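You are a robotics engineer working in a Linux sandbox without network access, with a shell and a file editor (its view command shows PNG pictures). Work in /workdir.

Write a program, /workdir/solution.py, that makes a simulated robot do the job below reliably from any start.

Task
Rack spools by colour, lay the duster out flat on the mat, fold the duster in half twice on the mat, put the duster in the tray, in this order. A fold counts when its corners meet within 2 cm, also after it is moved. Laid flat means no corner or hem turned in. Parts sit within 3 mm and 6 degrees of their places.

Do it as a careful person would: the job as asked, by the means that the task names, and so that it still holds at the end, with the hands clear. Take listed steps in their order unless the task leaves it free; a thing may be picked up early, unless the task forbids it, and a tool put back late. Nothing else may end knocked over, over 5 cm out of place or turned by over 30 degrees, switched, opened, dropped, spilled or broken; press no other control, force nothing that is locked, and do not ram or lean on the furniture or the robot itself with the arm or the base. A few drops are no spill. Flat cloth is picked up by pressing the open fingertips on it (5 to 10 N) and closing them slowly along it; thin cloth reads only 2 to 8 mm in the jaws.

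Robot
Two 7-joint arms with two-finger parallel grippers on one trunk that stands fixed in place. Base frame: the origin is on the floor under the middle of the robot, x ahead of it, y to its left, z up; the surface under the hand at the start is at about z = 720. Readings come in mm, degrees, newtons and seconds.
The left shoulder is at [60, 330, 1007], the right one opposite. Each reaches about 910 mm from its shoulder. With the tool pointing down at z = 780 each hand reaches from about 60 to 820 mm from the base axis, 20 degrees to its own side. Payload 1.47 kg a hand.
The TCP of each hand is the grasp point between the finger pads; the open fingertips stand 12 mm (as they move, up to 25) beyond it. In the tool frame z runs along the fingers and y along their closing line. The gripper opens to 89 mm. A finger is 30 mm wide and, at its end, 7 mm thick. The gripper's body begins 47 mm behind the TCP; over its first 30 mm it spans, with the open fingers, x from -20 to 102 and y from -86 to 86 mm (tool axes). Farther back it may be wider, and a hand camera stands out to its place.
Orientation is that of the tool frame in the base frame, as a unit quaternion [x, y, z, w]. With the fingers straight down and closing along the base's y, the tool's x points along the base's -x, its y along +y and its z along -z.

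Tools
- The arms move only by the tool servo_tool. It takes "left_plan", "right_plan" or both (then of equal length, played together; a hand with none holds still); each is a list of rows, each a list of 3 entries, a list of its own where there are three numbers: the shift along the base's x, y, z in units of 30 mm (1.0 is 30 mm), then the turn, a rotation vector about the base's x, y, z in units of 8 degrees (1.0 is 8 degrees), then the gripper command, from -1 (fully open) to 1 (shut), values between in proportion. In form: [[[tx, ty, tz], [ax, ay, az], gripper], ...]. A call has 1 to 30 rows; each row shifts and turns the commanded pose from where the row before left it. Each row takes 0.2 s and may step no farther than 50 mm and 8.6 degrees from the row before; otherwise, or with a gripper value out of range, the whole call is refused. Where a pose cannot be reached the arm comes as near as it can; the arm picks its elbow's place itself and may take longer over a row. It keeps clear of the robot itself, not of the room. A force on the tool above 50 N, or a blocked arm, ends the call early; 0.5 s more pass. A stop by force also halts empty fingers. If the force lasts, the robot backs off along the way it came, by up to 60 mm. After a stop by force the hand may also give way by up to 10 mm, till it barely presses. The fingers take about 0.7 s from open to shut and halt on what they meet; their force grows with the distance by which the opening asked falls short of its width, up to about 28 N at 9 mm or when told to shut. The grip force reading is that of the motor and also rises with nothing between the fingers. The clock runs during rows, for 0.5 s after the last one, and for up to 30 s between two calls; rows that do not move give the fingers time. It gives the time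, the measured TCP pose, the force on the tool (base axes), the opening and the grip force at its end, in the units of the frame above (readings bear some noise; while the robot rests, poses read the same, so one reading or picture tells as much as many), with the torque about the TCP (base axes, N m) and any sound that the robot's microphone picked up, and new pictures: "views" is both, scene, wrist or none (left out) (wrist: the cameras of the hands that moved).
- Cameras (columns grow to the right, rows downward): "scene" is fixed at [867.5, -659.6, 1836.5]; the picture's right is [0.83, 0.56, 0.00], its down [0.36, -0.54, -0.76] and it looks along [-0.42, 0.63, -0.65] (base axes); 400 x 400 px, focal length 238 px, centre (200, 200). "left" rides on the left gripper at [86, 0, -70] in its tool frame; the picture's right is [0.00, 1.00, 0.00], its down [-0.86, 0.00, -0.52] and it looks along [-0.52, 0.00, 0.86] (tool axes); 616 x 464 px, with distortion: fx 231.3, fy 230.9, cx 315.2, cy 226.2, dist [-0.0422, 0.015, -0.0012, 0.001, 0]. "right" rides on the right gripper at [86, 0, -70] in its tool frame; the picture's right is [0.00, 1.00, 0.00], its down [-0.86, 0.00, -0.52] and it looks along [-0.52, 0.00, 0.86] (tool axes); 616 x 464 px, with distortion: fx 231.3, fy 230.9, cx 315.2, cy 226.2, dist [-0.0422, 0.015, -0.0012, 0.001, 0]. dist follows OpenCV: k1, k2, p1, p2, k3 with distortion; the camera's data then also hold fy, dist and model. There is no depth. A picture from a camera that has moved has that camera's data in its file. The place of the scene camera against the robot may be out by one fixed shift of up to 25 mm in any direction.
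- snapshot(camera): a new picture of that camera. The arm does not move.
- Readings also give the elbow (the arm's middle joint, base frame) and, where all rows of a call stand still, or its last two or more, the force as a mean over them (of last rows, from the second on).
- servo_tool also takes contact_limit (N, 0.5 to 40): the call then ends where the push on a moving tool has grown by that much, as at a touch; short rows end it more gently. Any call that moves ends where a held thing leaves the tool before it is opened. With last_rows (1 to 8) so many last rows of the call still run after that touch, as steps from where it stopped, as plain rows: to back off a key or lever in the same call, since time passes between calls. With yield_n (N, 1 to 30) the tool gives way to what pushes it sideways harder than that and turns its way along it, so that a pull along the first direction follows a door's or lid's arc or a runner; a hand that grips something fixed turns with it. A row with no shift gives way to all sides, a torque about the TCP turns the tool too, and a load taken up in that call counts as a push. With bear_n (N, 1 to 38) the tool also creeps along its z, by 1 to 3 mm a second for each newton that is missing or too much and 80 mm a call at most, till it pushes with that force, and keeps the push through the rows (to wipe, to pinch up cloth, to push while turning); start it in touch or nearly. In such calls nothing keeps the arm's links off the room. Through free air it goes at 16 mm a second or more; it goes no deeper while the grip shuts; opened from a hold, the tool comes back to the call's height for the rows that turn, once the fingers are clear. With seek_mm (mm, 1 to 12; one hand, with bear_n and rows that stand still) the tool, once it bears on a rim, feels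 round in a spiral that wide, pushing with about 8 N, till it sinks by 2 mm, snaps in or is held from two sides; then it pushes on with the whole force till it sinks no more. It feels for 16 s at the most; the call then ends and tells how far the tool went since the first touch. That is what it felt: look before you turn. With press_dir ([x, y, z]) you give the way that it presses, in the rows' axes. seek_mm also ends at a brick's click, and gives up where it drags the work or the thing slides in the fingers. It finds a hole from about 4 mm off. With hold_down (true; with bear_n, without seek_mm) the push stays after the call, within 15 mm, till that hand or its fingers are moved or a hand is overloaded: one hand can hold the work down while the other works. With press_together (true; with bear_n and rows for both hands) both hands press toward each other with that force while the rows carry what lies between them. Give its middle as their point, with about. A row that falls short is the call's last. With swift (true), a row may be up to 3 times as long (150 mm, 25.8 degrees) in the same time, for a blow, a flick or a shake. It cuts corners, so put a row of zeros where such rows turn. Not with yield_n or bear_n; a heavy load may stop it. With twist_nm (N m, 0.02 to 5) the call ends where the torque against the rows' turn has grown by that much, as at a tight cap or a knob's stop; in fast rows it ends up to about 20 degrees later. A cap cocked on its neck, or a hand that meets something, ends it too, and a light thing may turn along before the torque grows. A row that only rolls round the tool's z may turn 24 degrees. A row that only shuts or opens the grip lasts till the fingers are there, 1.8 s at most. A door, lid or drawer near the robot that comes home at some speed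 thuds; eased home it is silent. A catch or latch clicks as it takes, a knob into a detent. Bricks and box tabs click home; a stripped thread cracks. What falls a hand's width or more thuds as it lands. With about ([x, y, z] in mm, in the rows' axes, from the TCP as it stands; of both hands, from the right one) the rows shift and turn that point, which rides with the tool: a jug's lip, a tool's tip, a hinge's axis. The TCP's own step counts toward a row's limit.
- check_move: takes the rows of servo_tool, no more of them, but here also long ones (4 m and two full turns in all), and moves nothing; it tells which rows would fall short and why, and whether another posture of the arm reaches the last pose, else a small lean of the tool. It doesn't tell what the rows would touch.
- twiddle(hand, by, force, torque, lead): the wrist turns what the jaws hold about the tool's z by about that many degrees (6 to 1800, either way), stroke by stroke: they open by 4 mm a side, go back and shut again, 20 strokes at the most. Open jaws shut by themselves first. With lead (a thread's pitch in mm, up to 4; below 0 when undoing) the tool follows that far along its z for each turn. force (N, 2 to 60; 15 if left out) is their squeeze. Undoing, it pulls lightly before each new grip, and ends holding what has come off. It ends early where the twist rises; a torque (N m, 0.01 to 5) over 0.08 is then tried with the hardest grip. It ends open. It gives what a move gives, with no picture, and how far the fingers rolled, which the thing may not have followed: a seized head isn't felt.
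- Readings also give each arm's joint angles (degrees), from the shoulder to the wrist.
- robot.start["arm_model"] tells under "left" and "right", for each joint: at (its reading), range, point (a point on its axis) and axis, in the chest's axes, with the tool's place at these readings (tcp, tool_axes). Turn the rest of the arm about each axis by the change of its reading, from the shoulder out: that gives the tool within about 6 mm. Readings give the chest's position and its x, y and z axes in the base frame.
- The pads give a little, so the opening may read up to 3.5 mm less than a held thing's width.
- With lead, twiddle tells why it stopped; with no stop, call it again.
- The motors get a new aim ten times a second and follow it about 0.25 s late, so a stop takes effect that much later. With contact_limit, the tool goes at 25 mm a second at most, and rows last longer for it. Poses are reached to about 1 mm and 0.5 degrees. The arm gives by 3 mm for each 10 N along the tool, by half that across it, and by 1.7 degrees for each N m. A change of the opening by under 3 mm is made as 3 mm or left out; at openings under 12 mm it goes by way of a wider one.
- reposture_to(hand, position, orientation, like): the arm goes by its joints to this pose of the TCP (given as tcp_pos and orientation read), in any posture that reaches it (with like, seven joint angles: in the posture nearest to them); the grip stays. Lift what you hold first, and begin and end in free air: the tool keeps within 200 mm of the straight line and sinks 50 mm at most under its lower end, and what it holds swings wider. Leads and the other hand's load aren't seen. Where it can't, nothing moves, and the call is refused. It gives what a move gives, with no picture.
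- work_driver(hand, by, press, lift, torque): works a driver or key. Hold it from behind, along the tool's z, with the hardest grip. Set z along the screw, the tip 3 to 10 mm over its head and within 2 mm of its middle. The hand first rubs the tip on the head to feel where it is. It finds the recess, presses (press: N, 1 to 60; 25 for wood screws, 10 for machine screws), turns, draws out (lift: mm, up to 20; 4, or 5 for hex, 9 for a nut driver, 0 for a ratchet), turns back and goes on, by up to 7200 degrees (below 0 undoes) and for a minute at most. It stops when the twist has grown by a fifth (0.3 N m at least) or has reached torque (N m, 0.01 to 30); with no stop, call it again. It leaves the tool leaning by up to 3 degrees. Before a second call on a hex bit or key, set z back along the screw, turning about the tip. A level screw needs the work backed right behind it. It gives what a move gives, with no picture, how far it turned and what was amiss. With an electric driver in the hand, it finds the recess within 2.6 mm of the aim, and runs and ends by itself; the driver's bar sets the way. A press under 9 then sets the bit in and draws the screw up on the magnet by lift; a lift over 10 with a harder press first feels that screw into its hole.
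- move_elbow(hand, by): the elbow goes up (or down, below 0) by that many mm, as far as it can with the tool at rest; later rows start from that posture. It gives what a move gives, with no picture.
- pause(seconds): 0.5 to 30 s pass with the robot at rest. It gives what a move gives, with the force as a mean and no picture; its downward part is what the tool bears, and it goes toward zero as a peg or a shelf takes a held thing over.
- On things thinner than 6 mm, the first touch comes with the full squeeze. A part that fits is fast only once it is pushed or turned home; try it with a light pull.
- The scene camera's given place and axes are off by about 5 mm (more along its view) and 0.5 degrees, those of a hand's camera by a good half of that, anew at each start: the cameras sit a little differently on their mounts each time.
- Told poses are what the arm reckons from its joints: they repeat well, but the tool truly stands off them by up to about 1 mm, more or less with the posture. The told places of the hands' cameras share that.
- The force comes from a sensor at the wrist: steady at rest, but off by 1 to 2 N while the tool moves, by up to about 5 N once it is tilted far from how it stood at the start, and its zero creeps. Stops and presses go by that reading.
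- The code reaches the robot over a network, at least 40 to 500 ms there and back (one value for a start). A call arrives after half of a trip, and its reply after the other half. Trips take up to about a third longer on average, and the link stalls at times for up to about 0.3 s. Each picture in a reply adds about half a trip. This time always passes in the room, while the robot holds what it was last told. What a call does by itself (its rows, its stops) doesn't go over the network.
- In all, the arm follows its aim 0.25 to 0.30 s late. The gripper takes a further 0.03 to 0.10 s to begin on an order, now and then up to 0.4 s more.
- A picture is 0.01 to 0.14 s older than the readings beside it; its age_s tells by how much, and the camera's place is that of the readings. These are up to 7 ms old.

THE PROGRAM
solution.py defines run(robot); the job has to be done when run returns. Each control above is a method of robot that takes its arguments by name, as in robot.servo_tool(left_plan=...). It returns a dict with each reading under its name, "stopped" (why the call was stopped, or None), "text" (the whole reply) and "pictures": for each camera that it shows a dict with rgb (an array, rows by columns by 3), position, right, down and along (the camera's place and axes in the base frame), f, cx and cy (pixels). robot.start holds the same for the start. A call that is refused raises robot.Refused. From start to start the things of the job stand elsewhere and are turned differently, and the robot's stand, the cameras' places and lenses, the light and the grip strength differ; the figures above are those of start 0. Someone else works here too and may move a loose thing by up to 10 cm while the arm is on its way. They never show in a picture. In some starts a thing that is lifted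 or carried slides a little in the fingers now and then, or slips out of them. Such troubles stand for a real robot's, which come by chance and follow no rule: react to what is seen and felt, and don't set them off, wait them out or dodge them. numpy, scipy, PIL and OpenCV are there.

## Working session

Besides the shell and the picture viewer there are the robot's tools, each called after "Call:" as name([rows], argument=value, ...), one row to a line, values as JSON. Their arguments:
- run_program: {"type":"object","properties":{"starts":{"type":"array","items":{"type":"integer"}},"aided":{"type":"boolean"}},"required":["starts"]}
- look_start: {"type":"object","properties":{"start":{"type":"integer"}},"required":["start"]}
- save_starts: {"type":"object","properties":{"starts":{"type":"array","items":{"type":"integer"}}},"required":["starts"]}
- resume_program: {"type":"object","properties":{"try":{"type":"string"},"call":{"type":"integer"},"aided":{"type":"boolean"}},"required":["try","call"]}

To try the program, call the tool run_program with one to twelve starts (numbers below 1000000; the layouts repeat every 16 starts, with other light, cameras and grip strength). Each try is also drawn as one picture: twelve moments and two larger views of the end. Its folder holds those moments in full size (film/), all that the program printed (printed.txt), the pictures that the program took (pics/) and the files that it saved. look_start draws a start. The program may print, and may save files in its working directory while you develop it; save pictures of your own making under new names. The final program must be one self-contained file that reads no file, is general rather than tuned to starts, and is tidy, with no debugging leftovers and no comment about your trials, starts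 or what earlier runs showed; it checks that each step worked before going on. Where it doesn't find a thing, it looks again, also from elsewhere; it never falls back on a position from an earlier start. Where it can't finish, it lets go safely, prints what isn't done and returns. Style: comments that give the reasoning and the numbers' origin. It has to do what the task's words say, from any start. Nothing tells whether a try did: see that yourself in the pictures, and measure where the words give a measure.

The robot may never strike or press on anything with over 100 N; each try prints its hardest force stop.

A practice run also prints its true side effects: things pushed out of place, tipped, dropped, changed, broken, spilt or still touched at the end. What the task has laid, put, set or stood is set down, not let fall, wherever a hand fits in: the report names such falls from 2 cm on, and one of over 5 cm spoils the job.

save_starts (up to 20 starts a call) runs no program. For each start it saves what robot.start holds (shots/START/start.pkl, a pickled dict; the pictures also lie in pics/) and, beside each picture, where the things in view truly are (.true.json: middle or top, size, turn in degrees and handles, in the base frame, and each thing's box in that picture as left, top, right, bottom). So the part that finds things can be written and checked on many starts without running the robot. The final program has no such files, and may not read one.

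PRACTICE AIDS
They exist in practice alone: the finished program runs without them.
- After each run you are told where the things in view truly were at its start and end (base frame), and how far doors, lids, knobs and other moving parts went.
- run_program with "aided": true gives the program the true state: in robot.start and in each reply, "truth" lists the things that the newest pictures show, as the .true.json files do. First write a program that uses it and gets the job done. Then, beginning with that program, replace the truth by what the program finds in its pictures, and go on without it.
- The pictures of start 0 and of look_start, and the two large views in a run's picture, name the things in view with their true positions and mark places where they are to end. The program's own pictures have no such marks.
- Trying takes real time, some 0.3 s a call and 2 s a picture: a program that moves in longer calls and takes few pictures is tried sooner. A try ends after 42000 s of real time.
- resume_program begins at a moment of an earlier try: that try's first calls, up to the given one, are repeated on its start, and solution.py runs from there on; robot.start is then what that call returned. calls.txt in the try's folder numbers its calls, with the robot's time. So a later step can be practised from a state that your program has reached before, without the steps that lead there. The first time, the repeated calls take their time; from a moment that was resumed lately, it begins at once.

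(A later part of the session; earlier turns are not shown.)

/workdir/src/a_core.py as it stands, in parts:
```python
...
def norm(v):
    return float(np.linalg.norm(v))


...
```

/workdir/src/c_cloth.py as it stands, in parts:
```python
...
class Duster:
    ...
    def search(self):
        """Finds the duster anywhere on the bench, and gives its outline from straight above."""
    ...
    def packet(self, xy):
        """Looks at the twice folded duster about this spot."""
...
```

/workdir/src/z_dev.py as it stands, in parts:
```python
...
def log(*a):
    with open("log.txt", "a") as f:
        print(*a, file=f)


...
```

```bash
cd /workdir && sed -n 480,570p src/c_cloth.py; cat src/r7.py src/r9.py src/z_dev.py
```

```text
    def even(self, o, short):
        """Strokes the packet's top layer out to the corners below it, and irons its tip."""
        q = o.corners()
        u, v = unit(q[1] - q[0]), unit(q[3] - q[0])
        shift = -(short[0] + 2) * v - short[1] * u
        start = q[0] - shift + (u + v) * 24
        self.drag({L: Stroke(start, start + shift, wind(L, heading(u + v) + 90, start), skim=-(u + v) * 18)})

    def carry_to_tray(self, o):
        """Gives where the packet then lies."""
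        arms, q = self.arms, o.corners()
        way, diagonal = unit(q[2] - q[0]), norm(q[2] - q[0])
        spot = q[2] - way * 22
        yaw = self.pinch(L, spot, heading(-way), 84, -way * 2, 0)
        peek('packet pinched')  # dev
        trailing = unit(unit(self.tray[:2] - o.centre) + 0.2 * way)
        goal = self.tray[:2] + trailing * (diagonal / 2 - 22)
        run = norm(goal - spot)
        try:
            self.carry(*[{L: self.pinch_aim(L, goal + (spot - goal) * min(left / run, 1), MAT_Z + height, yaw, 0)}
                         for left, height in ((run - 20, 45), (70, 45), (20, 22), (0, 5))], step=15)
        except Trouble:
            xy = arms.tips(L)[:2] - trailing * 80
            self.let_go(L)
            return xy
        peek('packet carried')  # dev
        self.let_go(L)
        peek('packet released')  # dev
        if self.can_pinch(L, goal, yaw, 0):
            self.pat(goal, yaw)
        return self.tray[:2]

    def stow(self):
        xy, strokes = self.mat + V(-80, -35), 2
        for _ in range(7):
            self.tray = find_tray(self.arms, self.mat)
            o, short, over = self.packet(xy)
            xy, stowed = o.centre, from_tray(self.tray, o.rim).max() < 106
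            say(f"stowed {stowed}")  # dev
            if norm(short) > 9 and strokes or stowed and strokes == 2:
                strokes -= 1
                self.even(o, short)
            elif norm(short) > 18 or not -3 < over[0] < 9 or over[1] > 11.5:
                raise Trouble("the corners do not meet")
            elif stowed:
                return
            else:
                xy, strokes = self.carry_to_tray(o), 2
        raise Trouble("the duster does not go into the tray")

    def put_aside(self):
        """After trouble: lowers what the hands still hold onto the mat, lets go, and brings both hands up."""
        arms = self.arms
        high = [h for h in HANDS if arms.asked[h] == 0 and arms.gap(h) > 0.8 and arms.tips(h)[2] > MAT_Z + 25]
        low = [h for h in HANDS if arms.pos(h)[2] < 825 or arms.asked[h] == 0]
        with suppress(Trouble):
            if high:
                arms.move({h: self.hold_at(h, self.mat + V(-50, 20 + 120 * SIDE[h]), 15, arms.yaw_lean(h)[0]) for h in high}, step=20, may_stop=True)
        with suppress(Trouble):
            if low:
                self.let_go(*low)
        arms.withdraw()

    def fold_and_stow(self, attempts=10):
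        """True once the duster is seen folded in the tray. After any trouble it starts anew from how the duster then lies."""
        relaid = False
        for _ in range(attempts):
            try:
                o = self.search()
                relaid = not relaid and self.bias and not self.folded and o.area > 0.8 * HEMS.prod()
                if relaid:
                    say("* relay")  # dev
                    self.take_far_corners(o)
                else:
                    self.double(o)
                    self.take_apex()
                self.spread()
                q = self.smooth()
                say("FLAT")  # dev
                self.fold_again(*self.fold_once(q))
                self.stow()
                return True
            except Trouble as trouble:
                say("TROUBLE " + str(trouble), HANDS)  # dev
                self.put_aside()
        return False


def run(robot):
    arms = Arms(robot)
    _state["arms"] = arms
    mat = find_mat(arms)
    cloth = Duster(arms, mat)
    arms.rack = [V(mat[0] + dx, mat[1] - 230, 790) for dx in (-150, 160)]
    for k in range(2):
        if cloth.fold_and_stow(1):
            say("DUSTER True")
        if arms.last["t"] > 650:
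            break


def run(robot):
    arms = Arms(robot)
    _state["arms"] = arms  # dev
    left = ["rack the spools by colour", "lay the duster flat, fold it twice and put it in the tray"]
    try:
        mat = find_mat(arms)
        duster, spools = Duster(arms, mat), Spools(arms, mat)
        duster.park(L)
        if spools.rack_all():
            say("SPOOLS True")  # dev
            left.pop(0)
            arms.rack = [spools.pegs[i][0] + V(0, 0, SPOOL_H) for i in (0, -1)]
            log("rack", [c.round(1).tolist() for c in arms.rack])  # dev
            if duster.fold_and_stow(6):
                say("DUSTER True")  # dev
                left.pop(0)
    except (Trouble, robot.Refused) as trouble:
        print("Stopped:", trouble)
    arms.withdraw()
    print("Not done: " + "; ".join(left) if left else "Done.")


# ---- development hooks
import json, time
_T0 = time.time()
_state = dict(n=0, truth=None, arms=None)


def log(*a):
    with open("log.txt", "a") as f:
        print(*a, file=f)


def _save(name, p, truth):
    open("p" + name + ".png", "wb").write(cv2.imencode(".png", np.asarray(p["rgb"])[:, :, ::-1])[1].tobytes())
    d = {k: (v.tolist() if hasattr(v, "tolist") else v) for k, v in p.items() if k != "rgb"}
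    d["truth"] = truth
    d["mount"] = _state["arms"].mount.get(name.split("_")[1], np.zeros(6)).tolist()
    d["tag"] = _state.get("tag", "")
    json.dump(d, open("p" + name + ".json", "w"))


_call = Arms.call


def _traced(self, name, **kw):
    r = _call(self, name, **kw)
    _state["n"] += 1
    _state["arms"] = self
    if r.get("pictures"):
        _state["truth"] = r.get("truth")
        for c, p in r["pictures"].items():
            _save(f"{_state['n'] + 1:03d}_{c}", p, r.get("truth"))
    if name not in ("snapshot", "check_move"):
        extra = [l for l in r["text"].split("\n") if not l.startswith(("left_", "right_", "chest", "t:", "left joints", "right joints", "stops so far"))]
        if extra and extra[0] != "taken":
            log("   !", _state["n"] + 1, " ".join(extra)[:300])
    return r


Arms.call = _traced


def truth(name, src=None):
    return [x for x in (src or _state["truth"] or []) if x["name"] == name]


def say(tag, hands=()):
    a = _state["arms"]
    s = f"[{_state['n'] + 1} t={a.last['t']:.0f}] {tag}"
    for h in hands:
        y, l = a.yaw_lean(h)
        s += f" | {h[0]} {np.round(a.pos(h)).astype(int).tolist()} y{y:.0f} l{l[0]:.0f},{l[1]:.0f} F{a.last[h + '_ft_force']} g{a.gap(h)}"
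    log(s)


def say_cloth(tag, o=None):
    d = truth("duster")
    s = f"{tag}" + (f" area {o.area / 1000:.1f}" if o is not None else "")
    if d:
        d = d[0]
        s += f" open {d['lies_open']} top {d['top_z']:.0f} " + str([[int(v) for v in c] for c in d["own_corners"]]).replace(" ", "")
    say(s)


def say_spool(tag):
    a = _state["arms"]
    s = tag
    for t in (_state["truth"] or []):
        if t["name"] == "spool" and "centre" in t and norm(V(*t["centre"]) - a.pos(R)) < 45:
            s += f" true {(V(*t['centre']) - a.pos(R)).round(1)} tilt {t.get('tilt')}"
    say(s + f" g{a.gap(R)}")


def say_joints():
    a = _state["arms"]
    log("   joints", *[np.round(a.last[h + "_joint angles"]).astype(int).tolist() for h in HANDS])


def peek(tag):
    _state["arms"].call("snapshot", camera="scene")
    say_cloth(tag)
```

```bash
cd /workdir && cat src/b_see.py src/c_bench.py
```

```text
def level(xy, z):
    xy = np.asarray(xy, float)
    return np.concatenate([xy, np.full(xy.shape[:-1] + (1,), z)], -1)


class View:
    """One picture with its camera: maps between pixels and the base frame."""

    def __init__(self, pic, mount=(0, 0, 0, 0, 0, 0)):
        """mount: how far the camera sits off its told place, in its own axes: three shifts (mm), three turns (degrees)."""
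        self.rgb = np.asarray(pic["rgb"])
        told = np.array([pic["right"], pic["down"], pic["along"]], float)
        self.eye = V(*pic["position"]) + V(*mount[:3]) @ told
        self.axes = Rot.from_rotvec(mount[3:], degrees=True).as_matrix().T @ told
        self.K = np.array([[pic["f"], 0, pic["cx"] - 0.5], [0, pic.get("fy", pic["f"]), pic["cy"] - 0.5], [0, 0, 1.0]])
        self.dist = np.array(pic.get("dist", np.zeros(5)), float)

    def pixels(self, pts):
        q = (np.asarray(pts, float) - self.eye) @ self.axes.T
        depth = np.maximum(q[..., 2], 1e-6)
        x, y = q[..., 0] / depth, q[..., 1] / depth
        outside = x * x + y * y > 4.0
        x, y = np.where(outside, 3.0, x), np.where(outside, 3.0, y)
        r2 = x * x + y * y
        k1, k2, p1, p2, k3 = self.dist
        k = 1 + r2 * (k1 + r2 * (k2 + r2 * k3))
        u = x * k + 2 * p1 * x * y + p2 * (r2 + 2 * x * x)
        v = y * k + p1 * (r2 + 2 * y * y) + 2 * p2 * x * y
        return np.stack([self.K[0, 0] * u + self.K[0, 2], self.K[1, 1] * v + self.K[1, 2]], -1)

    def rays(self, px):
        n = cv2.undistortPointsIter(np.asarray(px, float).reshape(-1, 1, 2), self.K, self.dist, None, None, (3, 20, 1e-9)).reshape(-1, 2)
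        return np.c_[n, np.ones(len(n))] @ self.axes

    def on_plane(self, px, z):
        d = self.rays(px)
        return self.eye + d * ((z - self.eye[2]) / d[:, 2])[:, None]

    def sample(self, pts):
        """The colours at these points of the room (an array of rows by columns by 3), and which of them the picture shows."""
        px = self.pixels(pts).astype(np.float32)
        return cv2.remap(self.rgb, px, None, cv2.INTER_CUBIC), cv2.remap(self.clear(), px, None, cv2.INTER_LINEAR) == 255

    def clear(self):
        """Pixels that the hand's own open fingers and body leave free."""
        v, u = np.indices(self.rgb.shape[:2])
        du, dv = abs(u - self.K[0, 2]), v - self.K[1, 2]
        return ((dv < 35) | ((du < 66) & (dv < 170))).astype(np.uint8) * 255


class Plan:
    """A grid on a level z, rows along x and columns along y, onto which pictures are redrawn as seen from straight above."""

    def __init__(self, centre, half, z, scale=1.0):
        half = np.broadcast_to(half, 2)
        self.z, self.scale = z, scale
        self.origin = np.asarray(centre[:2], float) - half
        self.xy = np.stack(np.meshgrid(*[self.origin[i] + scale * np.arange(int(2 * half[i] / scale) + 1) for i in (0, 1)], indexing="ij"), -1)

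    def draw(self, view):
        """The picture on this grid, and where it shows anything."""
        return view.sample(level(self.xy, self.z))

    def mm(self, col_row):
        return self.origin + self.scale * np.asarray(col_row, float)[..., ::-1]

    def cell(self, xy):
        return ((np.asarray(xy, float)[..., :2] - self.origin) / self.scale)[..., ::-1]


def yellowness(rgb):
    c = rgb.astype(np.float32) + 4
    return (c[..., 0] + c[..., 1] - 2 * c[..., 2]) / c.sum(-1)


def largest(mask):
    n, label, stats, _ = cv2.connectedComponentsWithStats(mask.astype(np.uint8))
    return label == 1 + np.argmax(stats[1:, 4]) if n > 1 else mask


class Outline:
    """The duster's shape on the table, from one or two pictures."""

    def __init__(self, views, mat, z=724.5):
        self.views, self.shapes = views, []
        self.plan = plan = Plan(mat[:2] + V(0, 170), (320, 440), z)
        on_mat = abs(plan.xy - mat[:2]).max(-1) < 176
        for view in views:
            rgb, clear = plan.draw(view)
            soft = cv2.GaussianBlur(rgb, (0, 0), 1.0)
            yellow = yellowness(soft)
            sheen = cv2.erode(((yellow > 0.28) | (on_mat & (yellow > 0.05))).astype(np.uint8), np.ones((5, 5))) > 0
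            self.shapes.append((clear & ((yellow > 0.28) | sheen) & (soft[..., 1] > 0.62 * soft[..., 0]), clear))
        votes, seen = np.sum(self.shapes, 0)
        mask = cv2.morphologyEx(((votes == seen) & (seen > 0)).astype(np.uint8), cv2.MORPH_OPEN, np.ones((3, 3)))
        rims = cv2.findContours(mask, cv2.RETR_EXTERNAL, cv2.CHAIN_APPROX_NONE)[0]
        if not rims or max(map(cv2.contourArea, rims)) < 3000:
            raise Trouble("the duster is not in view")
        rim = max(rims, key=cv2.contourArea)
        self.mask = cv2.drawContours(np.zeros_like(mask), [rim], -1, 1, -1)
        self.area = float(self.mask.sum())
        self.whole = not np.any(cv2.dilate(self.mask, np.ones((7, 7))) & (seen == 0))
        self.centre = plan.xy[self.mask > 0].mean(0)
        self.depth = cv2.distanceTransform(self.mask, cv2.DIST_L2, 5)
        self.rim = plan.mm(rim[:, 0])
        self.polygon = plan.mm(cv2.approxPolyDP(rim, 6.0, True)[:, 0])
        if cv2.contourArea(self.polygon.astype(np.float32), True) < 0:
            self.polygon = self.polygon[::-1]

    def inside(self, xy):
        """How far a point lies within the outline, 0 if outside."""
        c, r = np.round(self.plan.cell(xy)).astype(int)
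        return float(self.depth[r, c]) if 0 <= r < self.depth.shape[0] and 0 <= c < self.depth.shape[1] else 0.0

    def wedge(self, tip, radius=40):
        """The way into the cloth from a point of the rim, and the angle that the cloth fills there."""
        pts = self.plan.xy[self.mask > 0]
        near = pts[np.linalg.norm(pts - tip, axis=1) < radius]
        return unit(near.mean(0) - tip), len(near) / (np.pi * radius ** 2) * 360

    def corners(self):
        """The four rim points that span the most: near right, far right, far left, near left."""
        hull = cv2.approxPolyDP(cv2.convexHull(self.rim.astype(np.float32)), 1.5, True)[:, 0].astype(float)
        quads = hull[np.array(list(combinations(range(len(hull)), 4)))]
        d1, d2 = quads[:, 2] - quads[:, 0], quads[:, 3] - quads[:, 1]
        quad = quads[np.argmax(abs(d1[:, 0] * d2[:, 1] - d1[:, 1] * d2[:, 0]))]
        quad = quad[np.argsort([heading(c - quad.mean(0)) for c in quad])]
        return np.roll(quad, -np.argmax([np.sum(np.roll(quad, -k, 0) * SQUARE) for k in range(4)]), 0)

    def tips(self):
        """The same four corners of a nearly open duster, also where one only peeps out from a pleat: the sharp bends near the diagonals."""
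        disc = cv2.getStructuringElement(cv2.MORPH_ELLIPSE, (33, 33)).astype(np.float32)
        col, row = self.plan.cell(self.rim).round().astype(int).T
        angle = cv2.filter2D(self.mask.astype(np.float32), -1, disc * 360 / disc.sum())[row, col]
        box = cv2.boxPoints(cv2.minAreaRect(self.rim.astype(np.float32)))
        rim, ways = self.rim - box.mean(0), [unit(max(box - box.mean(0), key=lambda c: c @ way)) for way in SQUARE]
        return np.array([self.rim[np.argmin(angle + 2 * abs(rim @ perp(u)) - rim @ u)] for u in ways])

    def best_corner(self, cost=lambda c: 0):
        """The rim point most like a true corner: square close up and farther in, and standing well out. With the way in from it."""
        def fault(c):
            return abs(self.wedge(c, 12)[1] - 100) + abs(self.wedge(c, 26)[1] - 90) - 0.25 * norm(c - self.centre) + cost(c)
        tip = min(map(self.sharpen, self.polygon), key=fault)
        return tip, self.wedge(tip, 26)[0]

    def sharpen(self, rough):
        """The very tip of the bend near this point of the rim."""
        inward = self.wedge(rough, 26)[0]
        return min(self.rim[np.linalg.norm(self.rim - rough, axis=1) < 10], key=lambda c: c @ inward)

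    def frame(self):
        """Where the straight lines along the four sides cross, how far the rim stays from each crossing, and the deepest dent in a side."""
        quad, lines, dent = self.corners(), [], 0.0
        for a, b in zip(quad, np.roll(quad, -1, 0)):
            i, j = sorted(np.linalg.norm(self.rim - c, axis=1).argmin() for c in (a, b))
            arc = min(self.rim[i:j], np.r_[self.rim[j:], self.rim[:i]], key=len)
            u = unit(b - a)
            along, inward = ((arc - a) @ np.c_[u, perp(u)]).T
            side = keep = (along > 12) & (along < norm(b - a) - 12)
            if side.sum() < 20:
                raise Trouble("the duster has no four sides")
            for _ in range(4):
                line = np.polyfit(along[keep], inward[keep], 1)
                off = inward - np.polyval(line, along)
                keep = side & (off < np.percentile(off[side], 60) + 0.5)
            lines.append((a + perp(u) * line[1], u + perp(u) * line[0]))
            dent = max(dent, off[side].max())
        quad = np.array([p + d * np.linalg.solve(np.c_[d, -e], q - p)[0] for (p, d), (q, e) in zip(lines, np.roll(lines, 1, 0))])
        return quad, np.linalg.norm(self.rim - quad[:, None], axis=2).min(1), dent

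    def lift(self, tip):
        """How high a tip stands: the more slantwise from within a camera sees it, the farther out it appears."""
        out, near = unit(tip - self.centre), np.linalg.norm(self.plan.xy - tip, axis=2) < 30
        sights = [((tip - view.eye[:2]) @ out / (view.eye[2] - self.plan.z), np.sort(self.plan.xy[largest(shape & near)] @ out)[-4])
                  for view, (shape, clear) in zip(self.views, self.shapes) if clear[near].all() and shape[near].sum() > 50]
        return np.polyfit(*np.transpose(sights), 1)[0] if len(sights) > 1 else 0.0

    def layers(self):
        """For a folded duster, on the two sides that meet at its near right corner: how far the top ends short, and the width across."""
        tip, found = self.corners()[0], []
        for end, sign in zip(self.corners()[[1, 3]], (1, -1)):
            u = unit(end - tip)
            along, across = (self.rim - tip) @ u, (self.rim - tip) @ perp(u)
            near = (along > 15) & (along < 75) & (abs(across) < 20)
            slope, shift = np.polyfit(along[near], across[near], 1)
            p, u = tip + perp(u) * shift, unit(u + perp(u) * slope)
            inward, steps = perp(u) * sign, []
            along, across = np.arange(15, 61.0)[:, None, None], np.arange(40.0)[:, None]
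            for slope in np.arange(-0.2, 0.11, 0.05):
                xy = p + along * u + (across + slope * along) * inward
                grey = self.views[0].sample(level(xy, self.plan.z + 1))[0][..., :2].mean((0, 2))
                beyond = np.r_[grey[8:], [grey[-1]] * 4]
                rise = (grey[4:] - grey[:-4] - 0.5 * (beyond - grey[4:]).clip(0)) / grey[4:]
                steps += [(r, at) for r, at in zip(rise, across[2:-2, 0]) if at + slope * 60 > 6]
            rise, at = max(steps)
            depth = (self.rim[abs((self.rim - p) @ u - 35) < 10] - p) @ inward
            found.append((at if rise > 0.028 else 0.0, np.median(depth[depth > 70]) - np.median(depth[depth < 70])))
        return np.array(found).T


RIM_Z = MAT_Z - 1.5


def blueness(rgb):
    c = rgb.astype(np.float32) + 4
    return (c[..., 2] - c[..., 0]) / c.sum(-1)


def rough_mat(views):
    """The big blue square on the table: x, y, turn and half side, good to some millimetres. None if it isn't seen whole."""
    plan = Plan((600, 0), (400, 700), MAT_Z, 3.0)
    mask = np.zeros(plan.xy.shape[:2], bool)
    for view in views:
        rgb, clear = plan.draw(view)
        blue = cv2.GaussianBlur(blueness(rgb), (0, 0), 1.0)
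        mask |= clear & (blue > np.median(blue[clear]) + 0.08) & (rgb[..., 1] > rgb[..., 0])
    mask = cv2.morphologyEx(mask.astype(np.uint8), cv2.MORPH_OPEN, np.ones((9, 9)))
    for rim in sorted(cv2.findContours(mask, cv2.RETR_EXTERNAL, cv2.CHAIN_APPROX_NONE)[0], key=cv2.contourArea, reverse=True):
        centre, size, turn = cv2.minAreaRect(plan.mm(rim[:, 0]).astype(np.float32))
        if 300 < min(size) and max(size) < 1.1 * min(size) and 9 * cv2.contourArea(rim) > 0.7 * size[0] * size[1]:
            return V(*centre, (turn + 45) % 90 - 45, np.mean(size) / 2)
    return None


def mat_edges(view, mat):
    """Pixels on the mat's four sides, with the side's number. Mat and table differ most in red."""
    across = np.arange(-14, 14.1, 0.5)
    found = []
    for side in range(4):
        out = direction(mat[2] + 90 * side)
        xy = mat[:2] + np.arange(15 - mat[3], mat[3] - 14, 10)[:, None, None] * perp(out) + (mat[3] + across)[:, None] * out
        rgb, clear = view.sample(level(xy, RIM_Z))
        red = cv2.blur(rgb[..., 0].astype(np.float32), (3, 1))
        for i in np.flatnonzero(clear.all(1)):
            k = 8 + np.argmax(red[i, 12:-4] - red[i, 4:-12])
            inner, outer = rgb[i, k - 8:k - 5].mean(0), rgb[i, k + 6:k + 9].mean(0)
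            if outer[0] > 1.4 * inner[0] and blueness(inner) > blueness(outer) + 0.08 and yellowness(outer) < 0.2:
                share = np.clip((red[i, k - 6:k + 7] - inner[0]) / (outer[0] - inner[0]), 0, 1)
                found.append((*view.pixels(level(xy[i, k] + out * 0.5 * (6.5 - share.sum()), RIM_Z)), side))
    return np.array(found).reshape(-1, 3)


def fit_mounts(shots, mat):
    """The two cameras' mounts and the mat that make its sides fall together in all pictures. shots: (hand, picture)."""
    edges = [mat_edges(View(pic), mat) for _, pic in shots]

    def misses(q):
        out = [q[:12] / np.tile([3, 3, 3, 0.4, 0.4, 0.4], 2)]
        for (h, pic), e in zip(shots, edges):
            if len(e):
                xy = View(pic, q[:12].reshape(2, 6)[HANDS.index(h)]).on_plane(e[:, :2], RIM_Z)[:, :2]
                out.append(np.sum((xy - q[12:14]) * direction(q[14] + 90 * e[:, 2]).T, 1) - q[15])
        return np.concatenate(out)
    fit = least_squares(misses, np.r_[np.zeros(12), mat], loss="soft_l1", f_scale=0.7, diff_step=1e-4)
    miss = abs(fit.fun[12:])
    log("calibration", np.round(fit.x, 2).tolist(), [len(e) for e in edges], np.percentile(miss, [50, 90]).round(2))  # dev
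    if len(miss) < 200 or np.median(miss) > 1.0:
        raise Trouble("the mat's sides do not agree between the pictures")
    return dict(zip(HANDS, fit.x[:12].reshape(2, 6))), fit.x[12:]


def look_from(arms, places):
    """places: hand -> (x, y, z, yaw). The still rows let the arm come to rest, as a picture is older than its pose."""
    aims = {}
    for h, (*p, yaw) in places.items():
        room = np.clip((yaw - azimuth(h, p)) * SIDE[h], 20, 340)
        aims[h] = dict(p=V(*p), yaw=azimuth(h, p) + room * SIDE[h], lean=lean_for(h, p), w=OPEN)
    arms.travel(aims, {h: {} for h in aims} | {"rows": 4}, views="wrist")
    for h in places:
        if places[h][2] > 990:
            arms.tidy(h)
    return [arms.view(h) for h in places]


def find_mat(arms):
    """Finds the mat and, from its sides as seen from three ways and heights, how the hand cameras truly sit."""
    for x, y in ((480, 0), (520, 200), (520, -200)):
        mat = rough_mat(look_from(arms, {h: (x, y + 200 * SIDE[h], 1130, 0) for h in HANDS}))
        if mat is not None:
            break
    else:
        raise Trouble("no mat is in sight")
    shots = [(h, arms.pictures[h]) for h in HANDS]
    for ahead, aside, z, yaw in ((10, 160, 1000, 170), (-30, 130, 880, 270)):
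        look_from(arms, {h: (mat[0] + ahead, mat[1] + aside * SIDE[h], z, yaw * SIDE[h]) for h in HANDS})
        shots += [(h, arms.pictures[h]) for h in HANDS]
    arms.mount, mat = fit_mounts(shots, mat)
    return mat


TRAY_SIDE, TRAY_RIM_Z = 225.0, 742.0


def tray_in(view, mat):
    """The red square in this picture, drawn at the height of its rim: x, y and turn. None if it isn't seen whole."""
    plan = Plan(mat[:2] + V(50, 250), (330, 450), TRAY_RIM_Z, 1.5)
    rgb, clear = plan.draw(view)
    c = cv2.GaussianBlur(rgb, (0, 0), 1.0).astype(np.float32) + 4
    red = clear & (c[..., 0] - c[..., 1] > 0.28 * c.sum(-1))
    for rim in cv2.findContours(red.astype(np.uint8), cv2.RETR_EXTERNAL, cv2.CHAIN_APPROX_NONE)[0]:
        centre, size, turn = cv2.minAreaRect(plan.mm(rim[:, 0]).astype(np.float32))
        if max(abs(V(*size) - TRAY_SIDE)) < 25:
            return V(*centre, (turn + 45) % 90 - 45)
    return None


def look_down(arms, xy, z):
    """The left camera's picture of this spot from nearly straight above."""
    return look_from(arms, {L: (xy[0], xy[1] + 30, z, 90)})[0]


def find_tray(arms, mat):
    """From straight above only the rim shows in the tray's outline, so a first sight from anywhere is followed by one from there."""
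    for place in ((60, 300), (0, 150), (0, 450), (100, 0)):
        tray = tray_in(look_down(arms, mat[:2] + place, 1080), mat)
        if tray is not None and (tray := tray_in(look_down(arms, tray, 980), mat)) is not None:
            say(f"tray {tray.round(1)}")  # dev
            return tray
    raise Trouble("the tray is not in sight")


def from_tray(tray, xy):
    """How far points lie from the tray's middle along its sides, whichever way is farther; 105 mm is its inner wall."""
    d = np.asarray(xy, float) - tray[:2]
    return np.maximum(abs(d @ direction(tray[2])), abs(d @ direction(tray[2] + 90)))
```

```bash
cd /workdir && cat dev/s.sh; ls runs 2>/dev/null | tail -5; ls | head -50; cat dev/res2.sh; cat dev/pk.py
```

```text
#!/bin/bash
python3 /workdir/dev/sm.py "$@" | sed 's/ ~[0-9]* [LR] -*[0-9]* -*[0-9]*//g; s/![0-9]* stopped in row [0-9]* (\([a-z]*\) hand): the held thing left the[ to]*/!slip\1 /g; s/ pk@[0-9]*=/ pk/g'
099_start73
099_start74
099_start75
099_start78
099_start79
__pycache__
dev
mk.sh
pics
runs
shots
solution.py
src
start0
#!/bin/bash
# res2.sh RUN body.py : solution for resume_program on any start of that run (calibration picked by the lens)
cd /workdir
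python3 - "$@" <<'P'
import sys,re,glob,json
r,body=sys.argv[1:3]; T={}
for d in glob.glob(f'runs/{r}_start*'):
    L=open(d+'/log.txt').read()
    c=eval(re.search(r'calibration (\[.*?\])',L).group(1)); t=[float(x) for x in re.search(r'\] tray \[(.*?)\]',L).group(1).split()]
    T[int(d.split('start')[-1])]=(c,t,json.load(open(sorted(glob.glob(d+'/p*_scene.json'))[0]))['position']) if glob.glob(d+'/p*_scene.json') else (c,t,[0,0,0])
def key(tr): return tr
T=[(c,t,key(tr)) for c,t,tr in T.values()]
open('src/_res.py','w').write(f'''

def start_up(robot):
    arms = Arms(robot)
    _state["arms"] = arms
    arms.call("snapshot", camera="scene")
    now = V(*arms.pictures["scene"]["position"])
    c, t, _ = min({T}, key=lambda e: norm(now - e[2]))
    q = V(*c)
    log("calibration", q.tolist())
    arms.mount = dict(zip(HANDS, q[:12].reshape(2, 6)))
    cloth = Duster(arms, q[12:])
    cloth.tray = V(*t)
    say(f"tray {{cloth.tray}}")
    arms.rack = [V(cloth.mat[0] + dx, cloth.mat[1] - 230, 790) for dx in (-150, 160)]
    return arms, cloth


def K(tag):
    _state["arms"].call("snapshot", camera="scene")
    d = truth("duster")[0]
    c = np.array(d["own_corners"])
    say(f"* {{tag}} {{np.linalg.norm(c[:, None] - c, axis=2).max():.0f}} top{{d['top_z'] - 723:.0f}} " + str((c - c[np.argmin(c[:, 2])]).round().astype(int).tolist()).replace(" ", ""))
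'''+open(body).read())
P
./mk.sh _res.py
exec(open('/workdir/dev/off.py').read())
# pk.py cols scale half files : top views centred on the duster
cols,sc,half=int(sys.argv[1]),float(sys.argv[2]),float(sys.argv[3]); T=[]
for f in files(sys.argv[4:]):
    v=load(f); d=tr(v,'duster')[0]
    pl=Plan(V(*d['centre'][:2]) if 'centre' in d else V(*d['middle'][:2]),half,727,sc); im=pl.draw(v)[0]
    for i,c in enumerate(d['own_corners']): mark(im,pl,v.on_plane(v.pixels(c),727)[0],txt=f'{i}')
    cv2.putText(im,os.path.dirname(f).split('/')[-1].replace('_start','s')+' '+os.path.basename(f)[1:4]+f" t{d['top_z']-723:.0f}",(3,im.shape[0]-6),0,.45,(255,255,255),1)
    T.append(im)
show(T,cols)
```

```bash
cd /workdir && for r in 096 099; do echo "== $r"; for d in runs/${r}_start*; do echo $d; grep -E "packet|layers|pinch w84|TROUBLE|DUSTER|stowed" $d/log.txt | python3 -c "
import sys,re,numpy as np
for l in sys.stdin:
    m=re.search(r'(\[\[.*\]\])',l)
    if m:
        c=np.array(eval(m.group(1))); 
        sp=np.linalg.norm(c[:,None]-c,axis=2).max()
        top=re.search(r'top (\d+)',l).group(1)
        print('  ',l.split(' open')[0].split(' area')[0],'top',top,'spread %.0f'%sp)
    elif 'stowed' in l: pass
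    else: print('  ',l.strip()[:110])
" ; done; done > /tmp/o.txt; wc /tmp/o.txt; grep -n "" /tmp/o.txt | sed -n '1,20p'; cat dev/fo.py
```

```text
  323  2992 16765 /tmp/o.txt
1:== 096
2:runs/096_start49
3:   [56 t=175] TROUBLE stopped in row 30 (left hand): the held thing left the tool; the commanded pose is now the 
4:   [177 t=499] TROUBLE stopped in row 4 (left hand): the force on the tool passed its limit at 74 N (the readings
5:runs/096_start50
6:   [153 t=355] packet 1.03 top 743 spread 33
7:   [153 t=355] layers [5. 0.] over [-3.8  1.6]
8:   [155 t=359] TROUBLE the corners do not meet | l [670, -22, 900] y90 l3,-2 F[0.6, -0.4, -0.6] g88.8 | r [530, -
9:   [340 t=828] TROUBLE the duster does not come flat | l [710, 106, 1020] y155 l7,-3 F[0.2, -0.4, 0.4] g88.8 | r 
10:runs/096_start52
11:   [102 t=265] packet 1.06 top 742 spread 14
12:   [102 t=265] layers [0. 0.] over [4.1 0.5]
13:   [109 t=280] pinch w84 | l [504, 33, 748] y223 l0,0 F[-2.1, 1.6, 7.4] g4.5
14:   [120 t=305] packet 1.05 top 739 spread 12
15:   [120 t=305] layers [2. 4.] over [1.6 5.5]
16:   [133 t=328] packet 1.05 top 738 spread 9
17:   [133 t=328] layers [2. 2.] over [2.3 5.8]
18:   [135 t=332] DUSTER True
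19:   [286 t=712] packet 1.07 top 742 spread 16
20:   [286 t=712] layers [4. 0.] over [7.5 1.1]
import sys,re,glob,numpy as np
# fo.py RUN [starts]: true corners at each fold stage, ordered FL,NL,NR,FR as laid, relative to FR
run=sys.argv[1]
for d in sorted(glob.glob(f'runs/{run}_start*'),key=lambda d:int(d.split('start')[-1])):
    s=d.split('start')[-1]
    if sys.argv[2:] and s not in sys.argv[2:]: continue
    order=None; last=None
    for l in open(d+'/log.txt'):
        m=re.match(r'\[(\d+) t=\d+\] (.*?) (?:area \S+ )?open (\S+) top (\d+) (\[\[.*\]\])',l)
        if 'FLAT' in l and last is not None:
            c=last[1]; u=c[:,:2]-c[:,:2].mean(0)
            order=[int(np.argmax(u@w)) for w in ((1,1),(-1,1),(-1,-1),(1,-1))]
            c=c[order]; sd=np.linalg.norm((c-np.roll(c,-1,0))[:,:2],axis=1); dg=[np.linalg.norm((c[i]-c[i+2])[:2]) for i in (0,1)]
            a=c[0]-c[1]+c[3]-c[2]
            print(f's{s} @{last[0]} FLAT {order} sides {sd.round()} diag {np.round(dg)} z {c[:,2]-723} top {last[2]-723} turn {np.degrees(np.arctan2(a[1],a[0])):.1f}')
        if 'TROUBLE' in l:
            if order: print('      X',l.split('TROUBLE')[1].split('|')[0])
            order=None
        if order and ('width' in l or 'layers' in l or 'pinch' in l): print('      ',re.sub(r'F\[.*?\]','',l.strip())[:150])
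        if m:
            c=np.array(eval(m.group(5))); last=(m.group(1),c,int(m.group(4)))
            if order and m.group(2).startswith(('fold 1','packet','missed')):
                c=c[order]
                if m.group(2).startswith('packet'): print(f'    @{m.group(1)} {m.group(2)[:15]}',f'{np.linalg.norm(c[:,None]-c,axis=2).max():.0f}',str((c-c[3]).tolist()[:3]).replace(' ',''),'top',int(m.group(4))-723, 'at',c[3])
                else: print(f'    @{m.group(1)} {m.group(2)} FL-NL',c[0]-c[1],'FR-NR',c[3]-c[2],'NL',c[1],'NR',c[2])
```

```bash
cd /workdir && cat > dev/ca.py <<'E'
import sys,re,glob,numpy as np
# ca.py RUNS : every carry: before / pinched / carried / after
for run in sys.argv[1:]:
  for d in sorted(glob.glob(f'runs/{run}_start*'),key=lambda d:int(d.split('start')[-1])):
    s=d.split('start')[-1]; prev=None; cur=None; tray=None
    try: L=open(d+'/log.txt').read().split('\n')
    except: continue
    for l in L:
        m=re.match(r'\[(\d+) t=\d+\] (packet.*?) (?:area \S+ )?open (\S+) top (\d+) (\[\[.*\]\])',l)
        if '] tray [' in l: tray=np.array([float(x) for x in re.search(r'tray \[(.*?)\]',l).group(1).split()])
        if 'pinch w84' in l:
            g=re.search(r'\| l (\[.*?\]) y(\S+) l(\S+) F(\[.*?\]) g(\S+)',l)
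            cur=f"{run}s{s} @{l.split()[0][1:]} before {prev[0]:.0f} t{prev[1]-723} | y{g.group(2)} l{g.group(3)} g{g.group(5)} z{eval(g.group(1))[2]} d{(tray[:2]-eval(g.group(1))[:2]).round()} |"
        if m:
            c=np.array(eval(m.group(5))); sp=np.linalg.norm(c[:,None]-c,axis=2).max()
            prev=(sp,int(m.group(4)))
            if cur:
                cur+=f" {m.group(2).split()[1][:4]} {sp:.0f} t{prev[1]-723}"
                if m.group(2).split()[1][0] in '01': print(cur); cur=None
        if 'TROUBLE' in l and cur: print(cur,'X',l[20:70]); cur=None
E
python3 dev/ca.py 088 089 090 091 092 093 094 095 096 097 098 099
```

```text
090s44 @158 before 18 t20 | y224 l0,-0 g12.7 z748 d[120. 308.] | rele 28 t26 1.04 28 t18
090s44 @715 before 16 t16 | y225 l0,-0 g3.1 z748 d[133. 310.] | rele 17 t27 1.01 18 t16
090s45 @165 before 14 t16 | y223 l0,-1 g6.4 z749 d[123. 312.] | rele 7 t24 1.01 7 t21
090s46 @281 before 12 t15 | y224 l0,0 g2.8 z747 d[124. 311.] | rele 18 t27 1.02 19 t20
090s46 @457 before 34 t22 | y220 l1,-1 g6.8 z748 d[124. 312.] | rele 25 t26 1.04 26 t22
090s47 @160 before 16 t17 | y224 l0,-0 g2.9 z748 d[121. 312.] | rele 23 t35 1.03 24 t18
090s48 @410 before 13 t20 | y220 l0,-0 g3.1 z748 d[124. 312.] | rele 11 t28 1.01 12 t22
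090s51 @192 before 19 t20 | y219 l0,-1 g3.6 z748 d[119. 319.] | rele 11 t25 1.04 11 t16
090s53 @182 before 32 t20 | y225 l0,-0 g3.6 z748 d[131. 305.] | rele 28 t25 1.05 27 t21
090s54 @158 before 31 t28 | y223 l0,0 g3.2 z748 d[128. 311.] | rele 24 t26 1.02 24 t20
090s55 @185 before 13 t18 | y220 l0,0 g3.7 z748 d[121. 314.] | rele 10 t29 1.04 11 t13
096s52 @109 before 14 t19 | y223 l0,0 g4.5 z748 d[125. 317.] | 1.05 12 t16
096s53 @107 before 15 t15 | y225 l0,-0 g2.6 z749 d[131. 307.] | 1.01 20 t17
096s56 @131 before 15 t16 | y230 l-0,-0 g3.2 z749 d[132. 310.] | 0.97 12 t21
096s58 @109 before 22 t21 | y226 l0,0 g3.1 z748 d[127. 313.] | 1.08 33 t25
096s58 @305 before 14 t19 | y223 l0,0 g3.7 z748 d[124. 316.] | 1.04 12 t15
096s59 @178 before 15 t18 | y230 l0,-0 g5.9 z749 d[133. 313.] | 1.05 17 t20
096s60 @102 before 11 t16 | y223 l-0,-0 g3.2 z748 d[126. 311.] | 1.05 7 t16
099s64 @293 before 19 t19 | y235 l0,0 g4.8 z748 d[127. 316.] | pinc 20 t29 carr 15 t31 rele 13 t26 1.03 13 t21
099s65 @238 before 14 t18 | y226 l0,0 g6.0 z748 d[123. 310.] | pinc 12 t33 carr 15 t36 rele 15 t28 1.03 16 t21
099s66 @107 before 11 t18 | y224 l2,2 g2.9 z748 d[126. 312.] | pinc 13 t25 carr 6 t30 rele 8 t23 1.04 10 t17
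099s66 @243 before 7 t17 | y223 l2,1 g3.6 z748 d[131. 307.] | pinc 5 t42 carr 5 t38 rele 5 t27 1.05 6 t16
099s67 @120 before 14 t18 | y222 l0,0 g3.9 z748 d[126. 312.] | pinc 9 t28 carr 8 t31 rele 9 t25 1.02 10 t18
099s67 @344 before 35 t20 | y225 l-0,0 g3.1 z748 d[127. 308.] | pinc 36 t42 carr 31 t38 rele 31 t31 1.03 31 t18
099s69 @155 before 11 t14 | y228 l1,-0 g10.5 z749 d[125. 310.] | pinc 13 t41 carr 20 t41 rele 20 t32 1.04 20 t20
099s70 @117 before 23 t20 | y228 l-0,0 g4.8 z748 d[138. 309.] | pinc 13 t41 carr 14 t44 rele 13 t39 0.89 13 t32
099s71 @137 before 11 t19 | y220 l0,-0 g3.6 z748 d[122. 320.] | pinc 9 t37 carr 11 t39 rele 10 t29 1.00 11 t21
099s71 @291 before 13 t15 | y224 l0,-0 g2.8 z749 d[129. 307.] | pinc 6 t35 carr 11 t38 rele 14 t34 0.99 17 t28
099s73 @102 before 14 t14 | y223 l0,0 g3.6 z748 d[132. 307.] | pinc 8 t32 carr 9 t34 rele 12 t29 1.01 15 t15
099s73 @242 before 14 t15 | y225 l0,0 g3.2 z748 d[128. 308.] | pinc 9 t35 carr 11 t40 rele 14 t26 1.00 15 t18
099s74 @99 before 18 t18 | y226 l0,0 g3.6 z747 d[126. 311.] | pinc 27 t32 carr 27 t26 rele 26 t31 1.08 24 t23
099s75 @100 before 10 t14 | y224 l0,0 g2.7 z748 d[127. 308.] | pinc 8 t34 carr 35 t38 rele 31 t36 1.06 31 t27
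099s78 @107 before 11 t18 | y223 l0,-0 g2.9 z747 d[130. 310.] | pinc 11 t48 carr 34 t38 rele 33 t35 0.96 33 t28
099s79 @106 before 16 t19 | y224 l0,-0 g3.5 z747 d[130. 307.] | pinc 16 t37 carr 30 t40 rele 28 t33 0.92 26 t33
099s79 @271 before 11 t18 | y227 l0,0 g4.0 z747 d[138. 315.] | pinc 10 t35 carr 7 t38 rele 10 t23 1.06 10 t19
```

```bash
cd /workdir; ls dev dev/x; ls runs | awk -F_ '{print $1}' | uniq -c | tail -45 | tr '\n' ' '
```

```text
dev:
a_core_081.py
apx.py
ax.py
b1.py
b_see_090.py
b_see_096.py
base.py
c_cloth_056.py
c_cloth_065.py
c_cloth_070.py
c_cloth_071.py
c_cloth_072.py
c_cloth_081.py
c_cloth_085.py
c_cloth_086.py
c_cloth_087.py
c_cloth_088.py
c_cloth_089.py
c_cloth_090.py
c_cloth_096.py
ca.py
cr.py
crop.py
e1.py
e13.py
e14.py
e15.py
e16.py
e17.py
e18.py
e19.py
e2.py
e20.py
e21.py
e22.py
e3.py
e4.py
e5.py
e6.py
e7.py
e8.py
e9.py
first.py
fo.py
k.sh
km.py
kv.py
lf.py
lg.sh
mk.sh
mont.py
off.py
ol.py
pk.py
prim.py
r.sh
res.sh
res2.sh
s.sh
seq.sh
sm.py
t1.py
t2.py
t3.py
t4.py
t5.py
t6.py
t7.py
t8.py
t9.py
top.py
tray.py
trl.py
v
vis.py
wc.py
wide.py
x
zoom.py

dev/x:
b1.py
u1.py
u2.py
u3.py
      6 055       6 056       1 057       1 058       1 059       1 060       1 061       1 062       1 063       1 064       6 065      12 066       1 067       6 068       6 069      10 070      10 071      12 072       1 073       1 074       1 075       1 076       1 077       1 078       1 079       1 080      12 081       1 082       1 083       1 084      12 085      12 086      12 087      12 088      12 089      12 090       1 091       1 092       1 093       1 094       1 095      12 096       1 097       1 098      12 099 
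```

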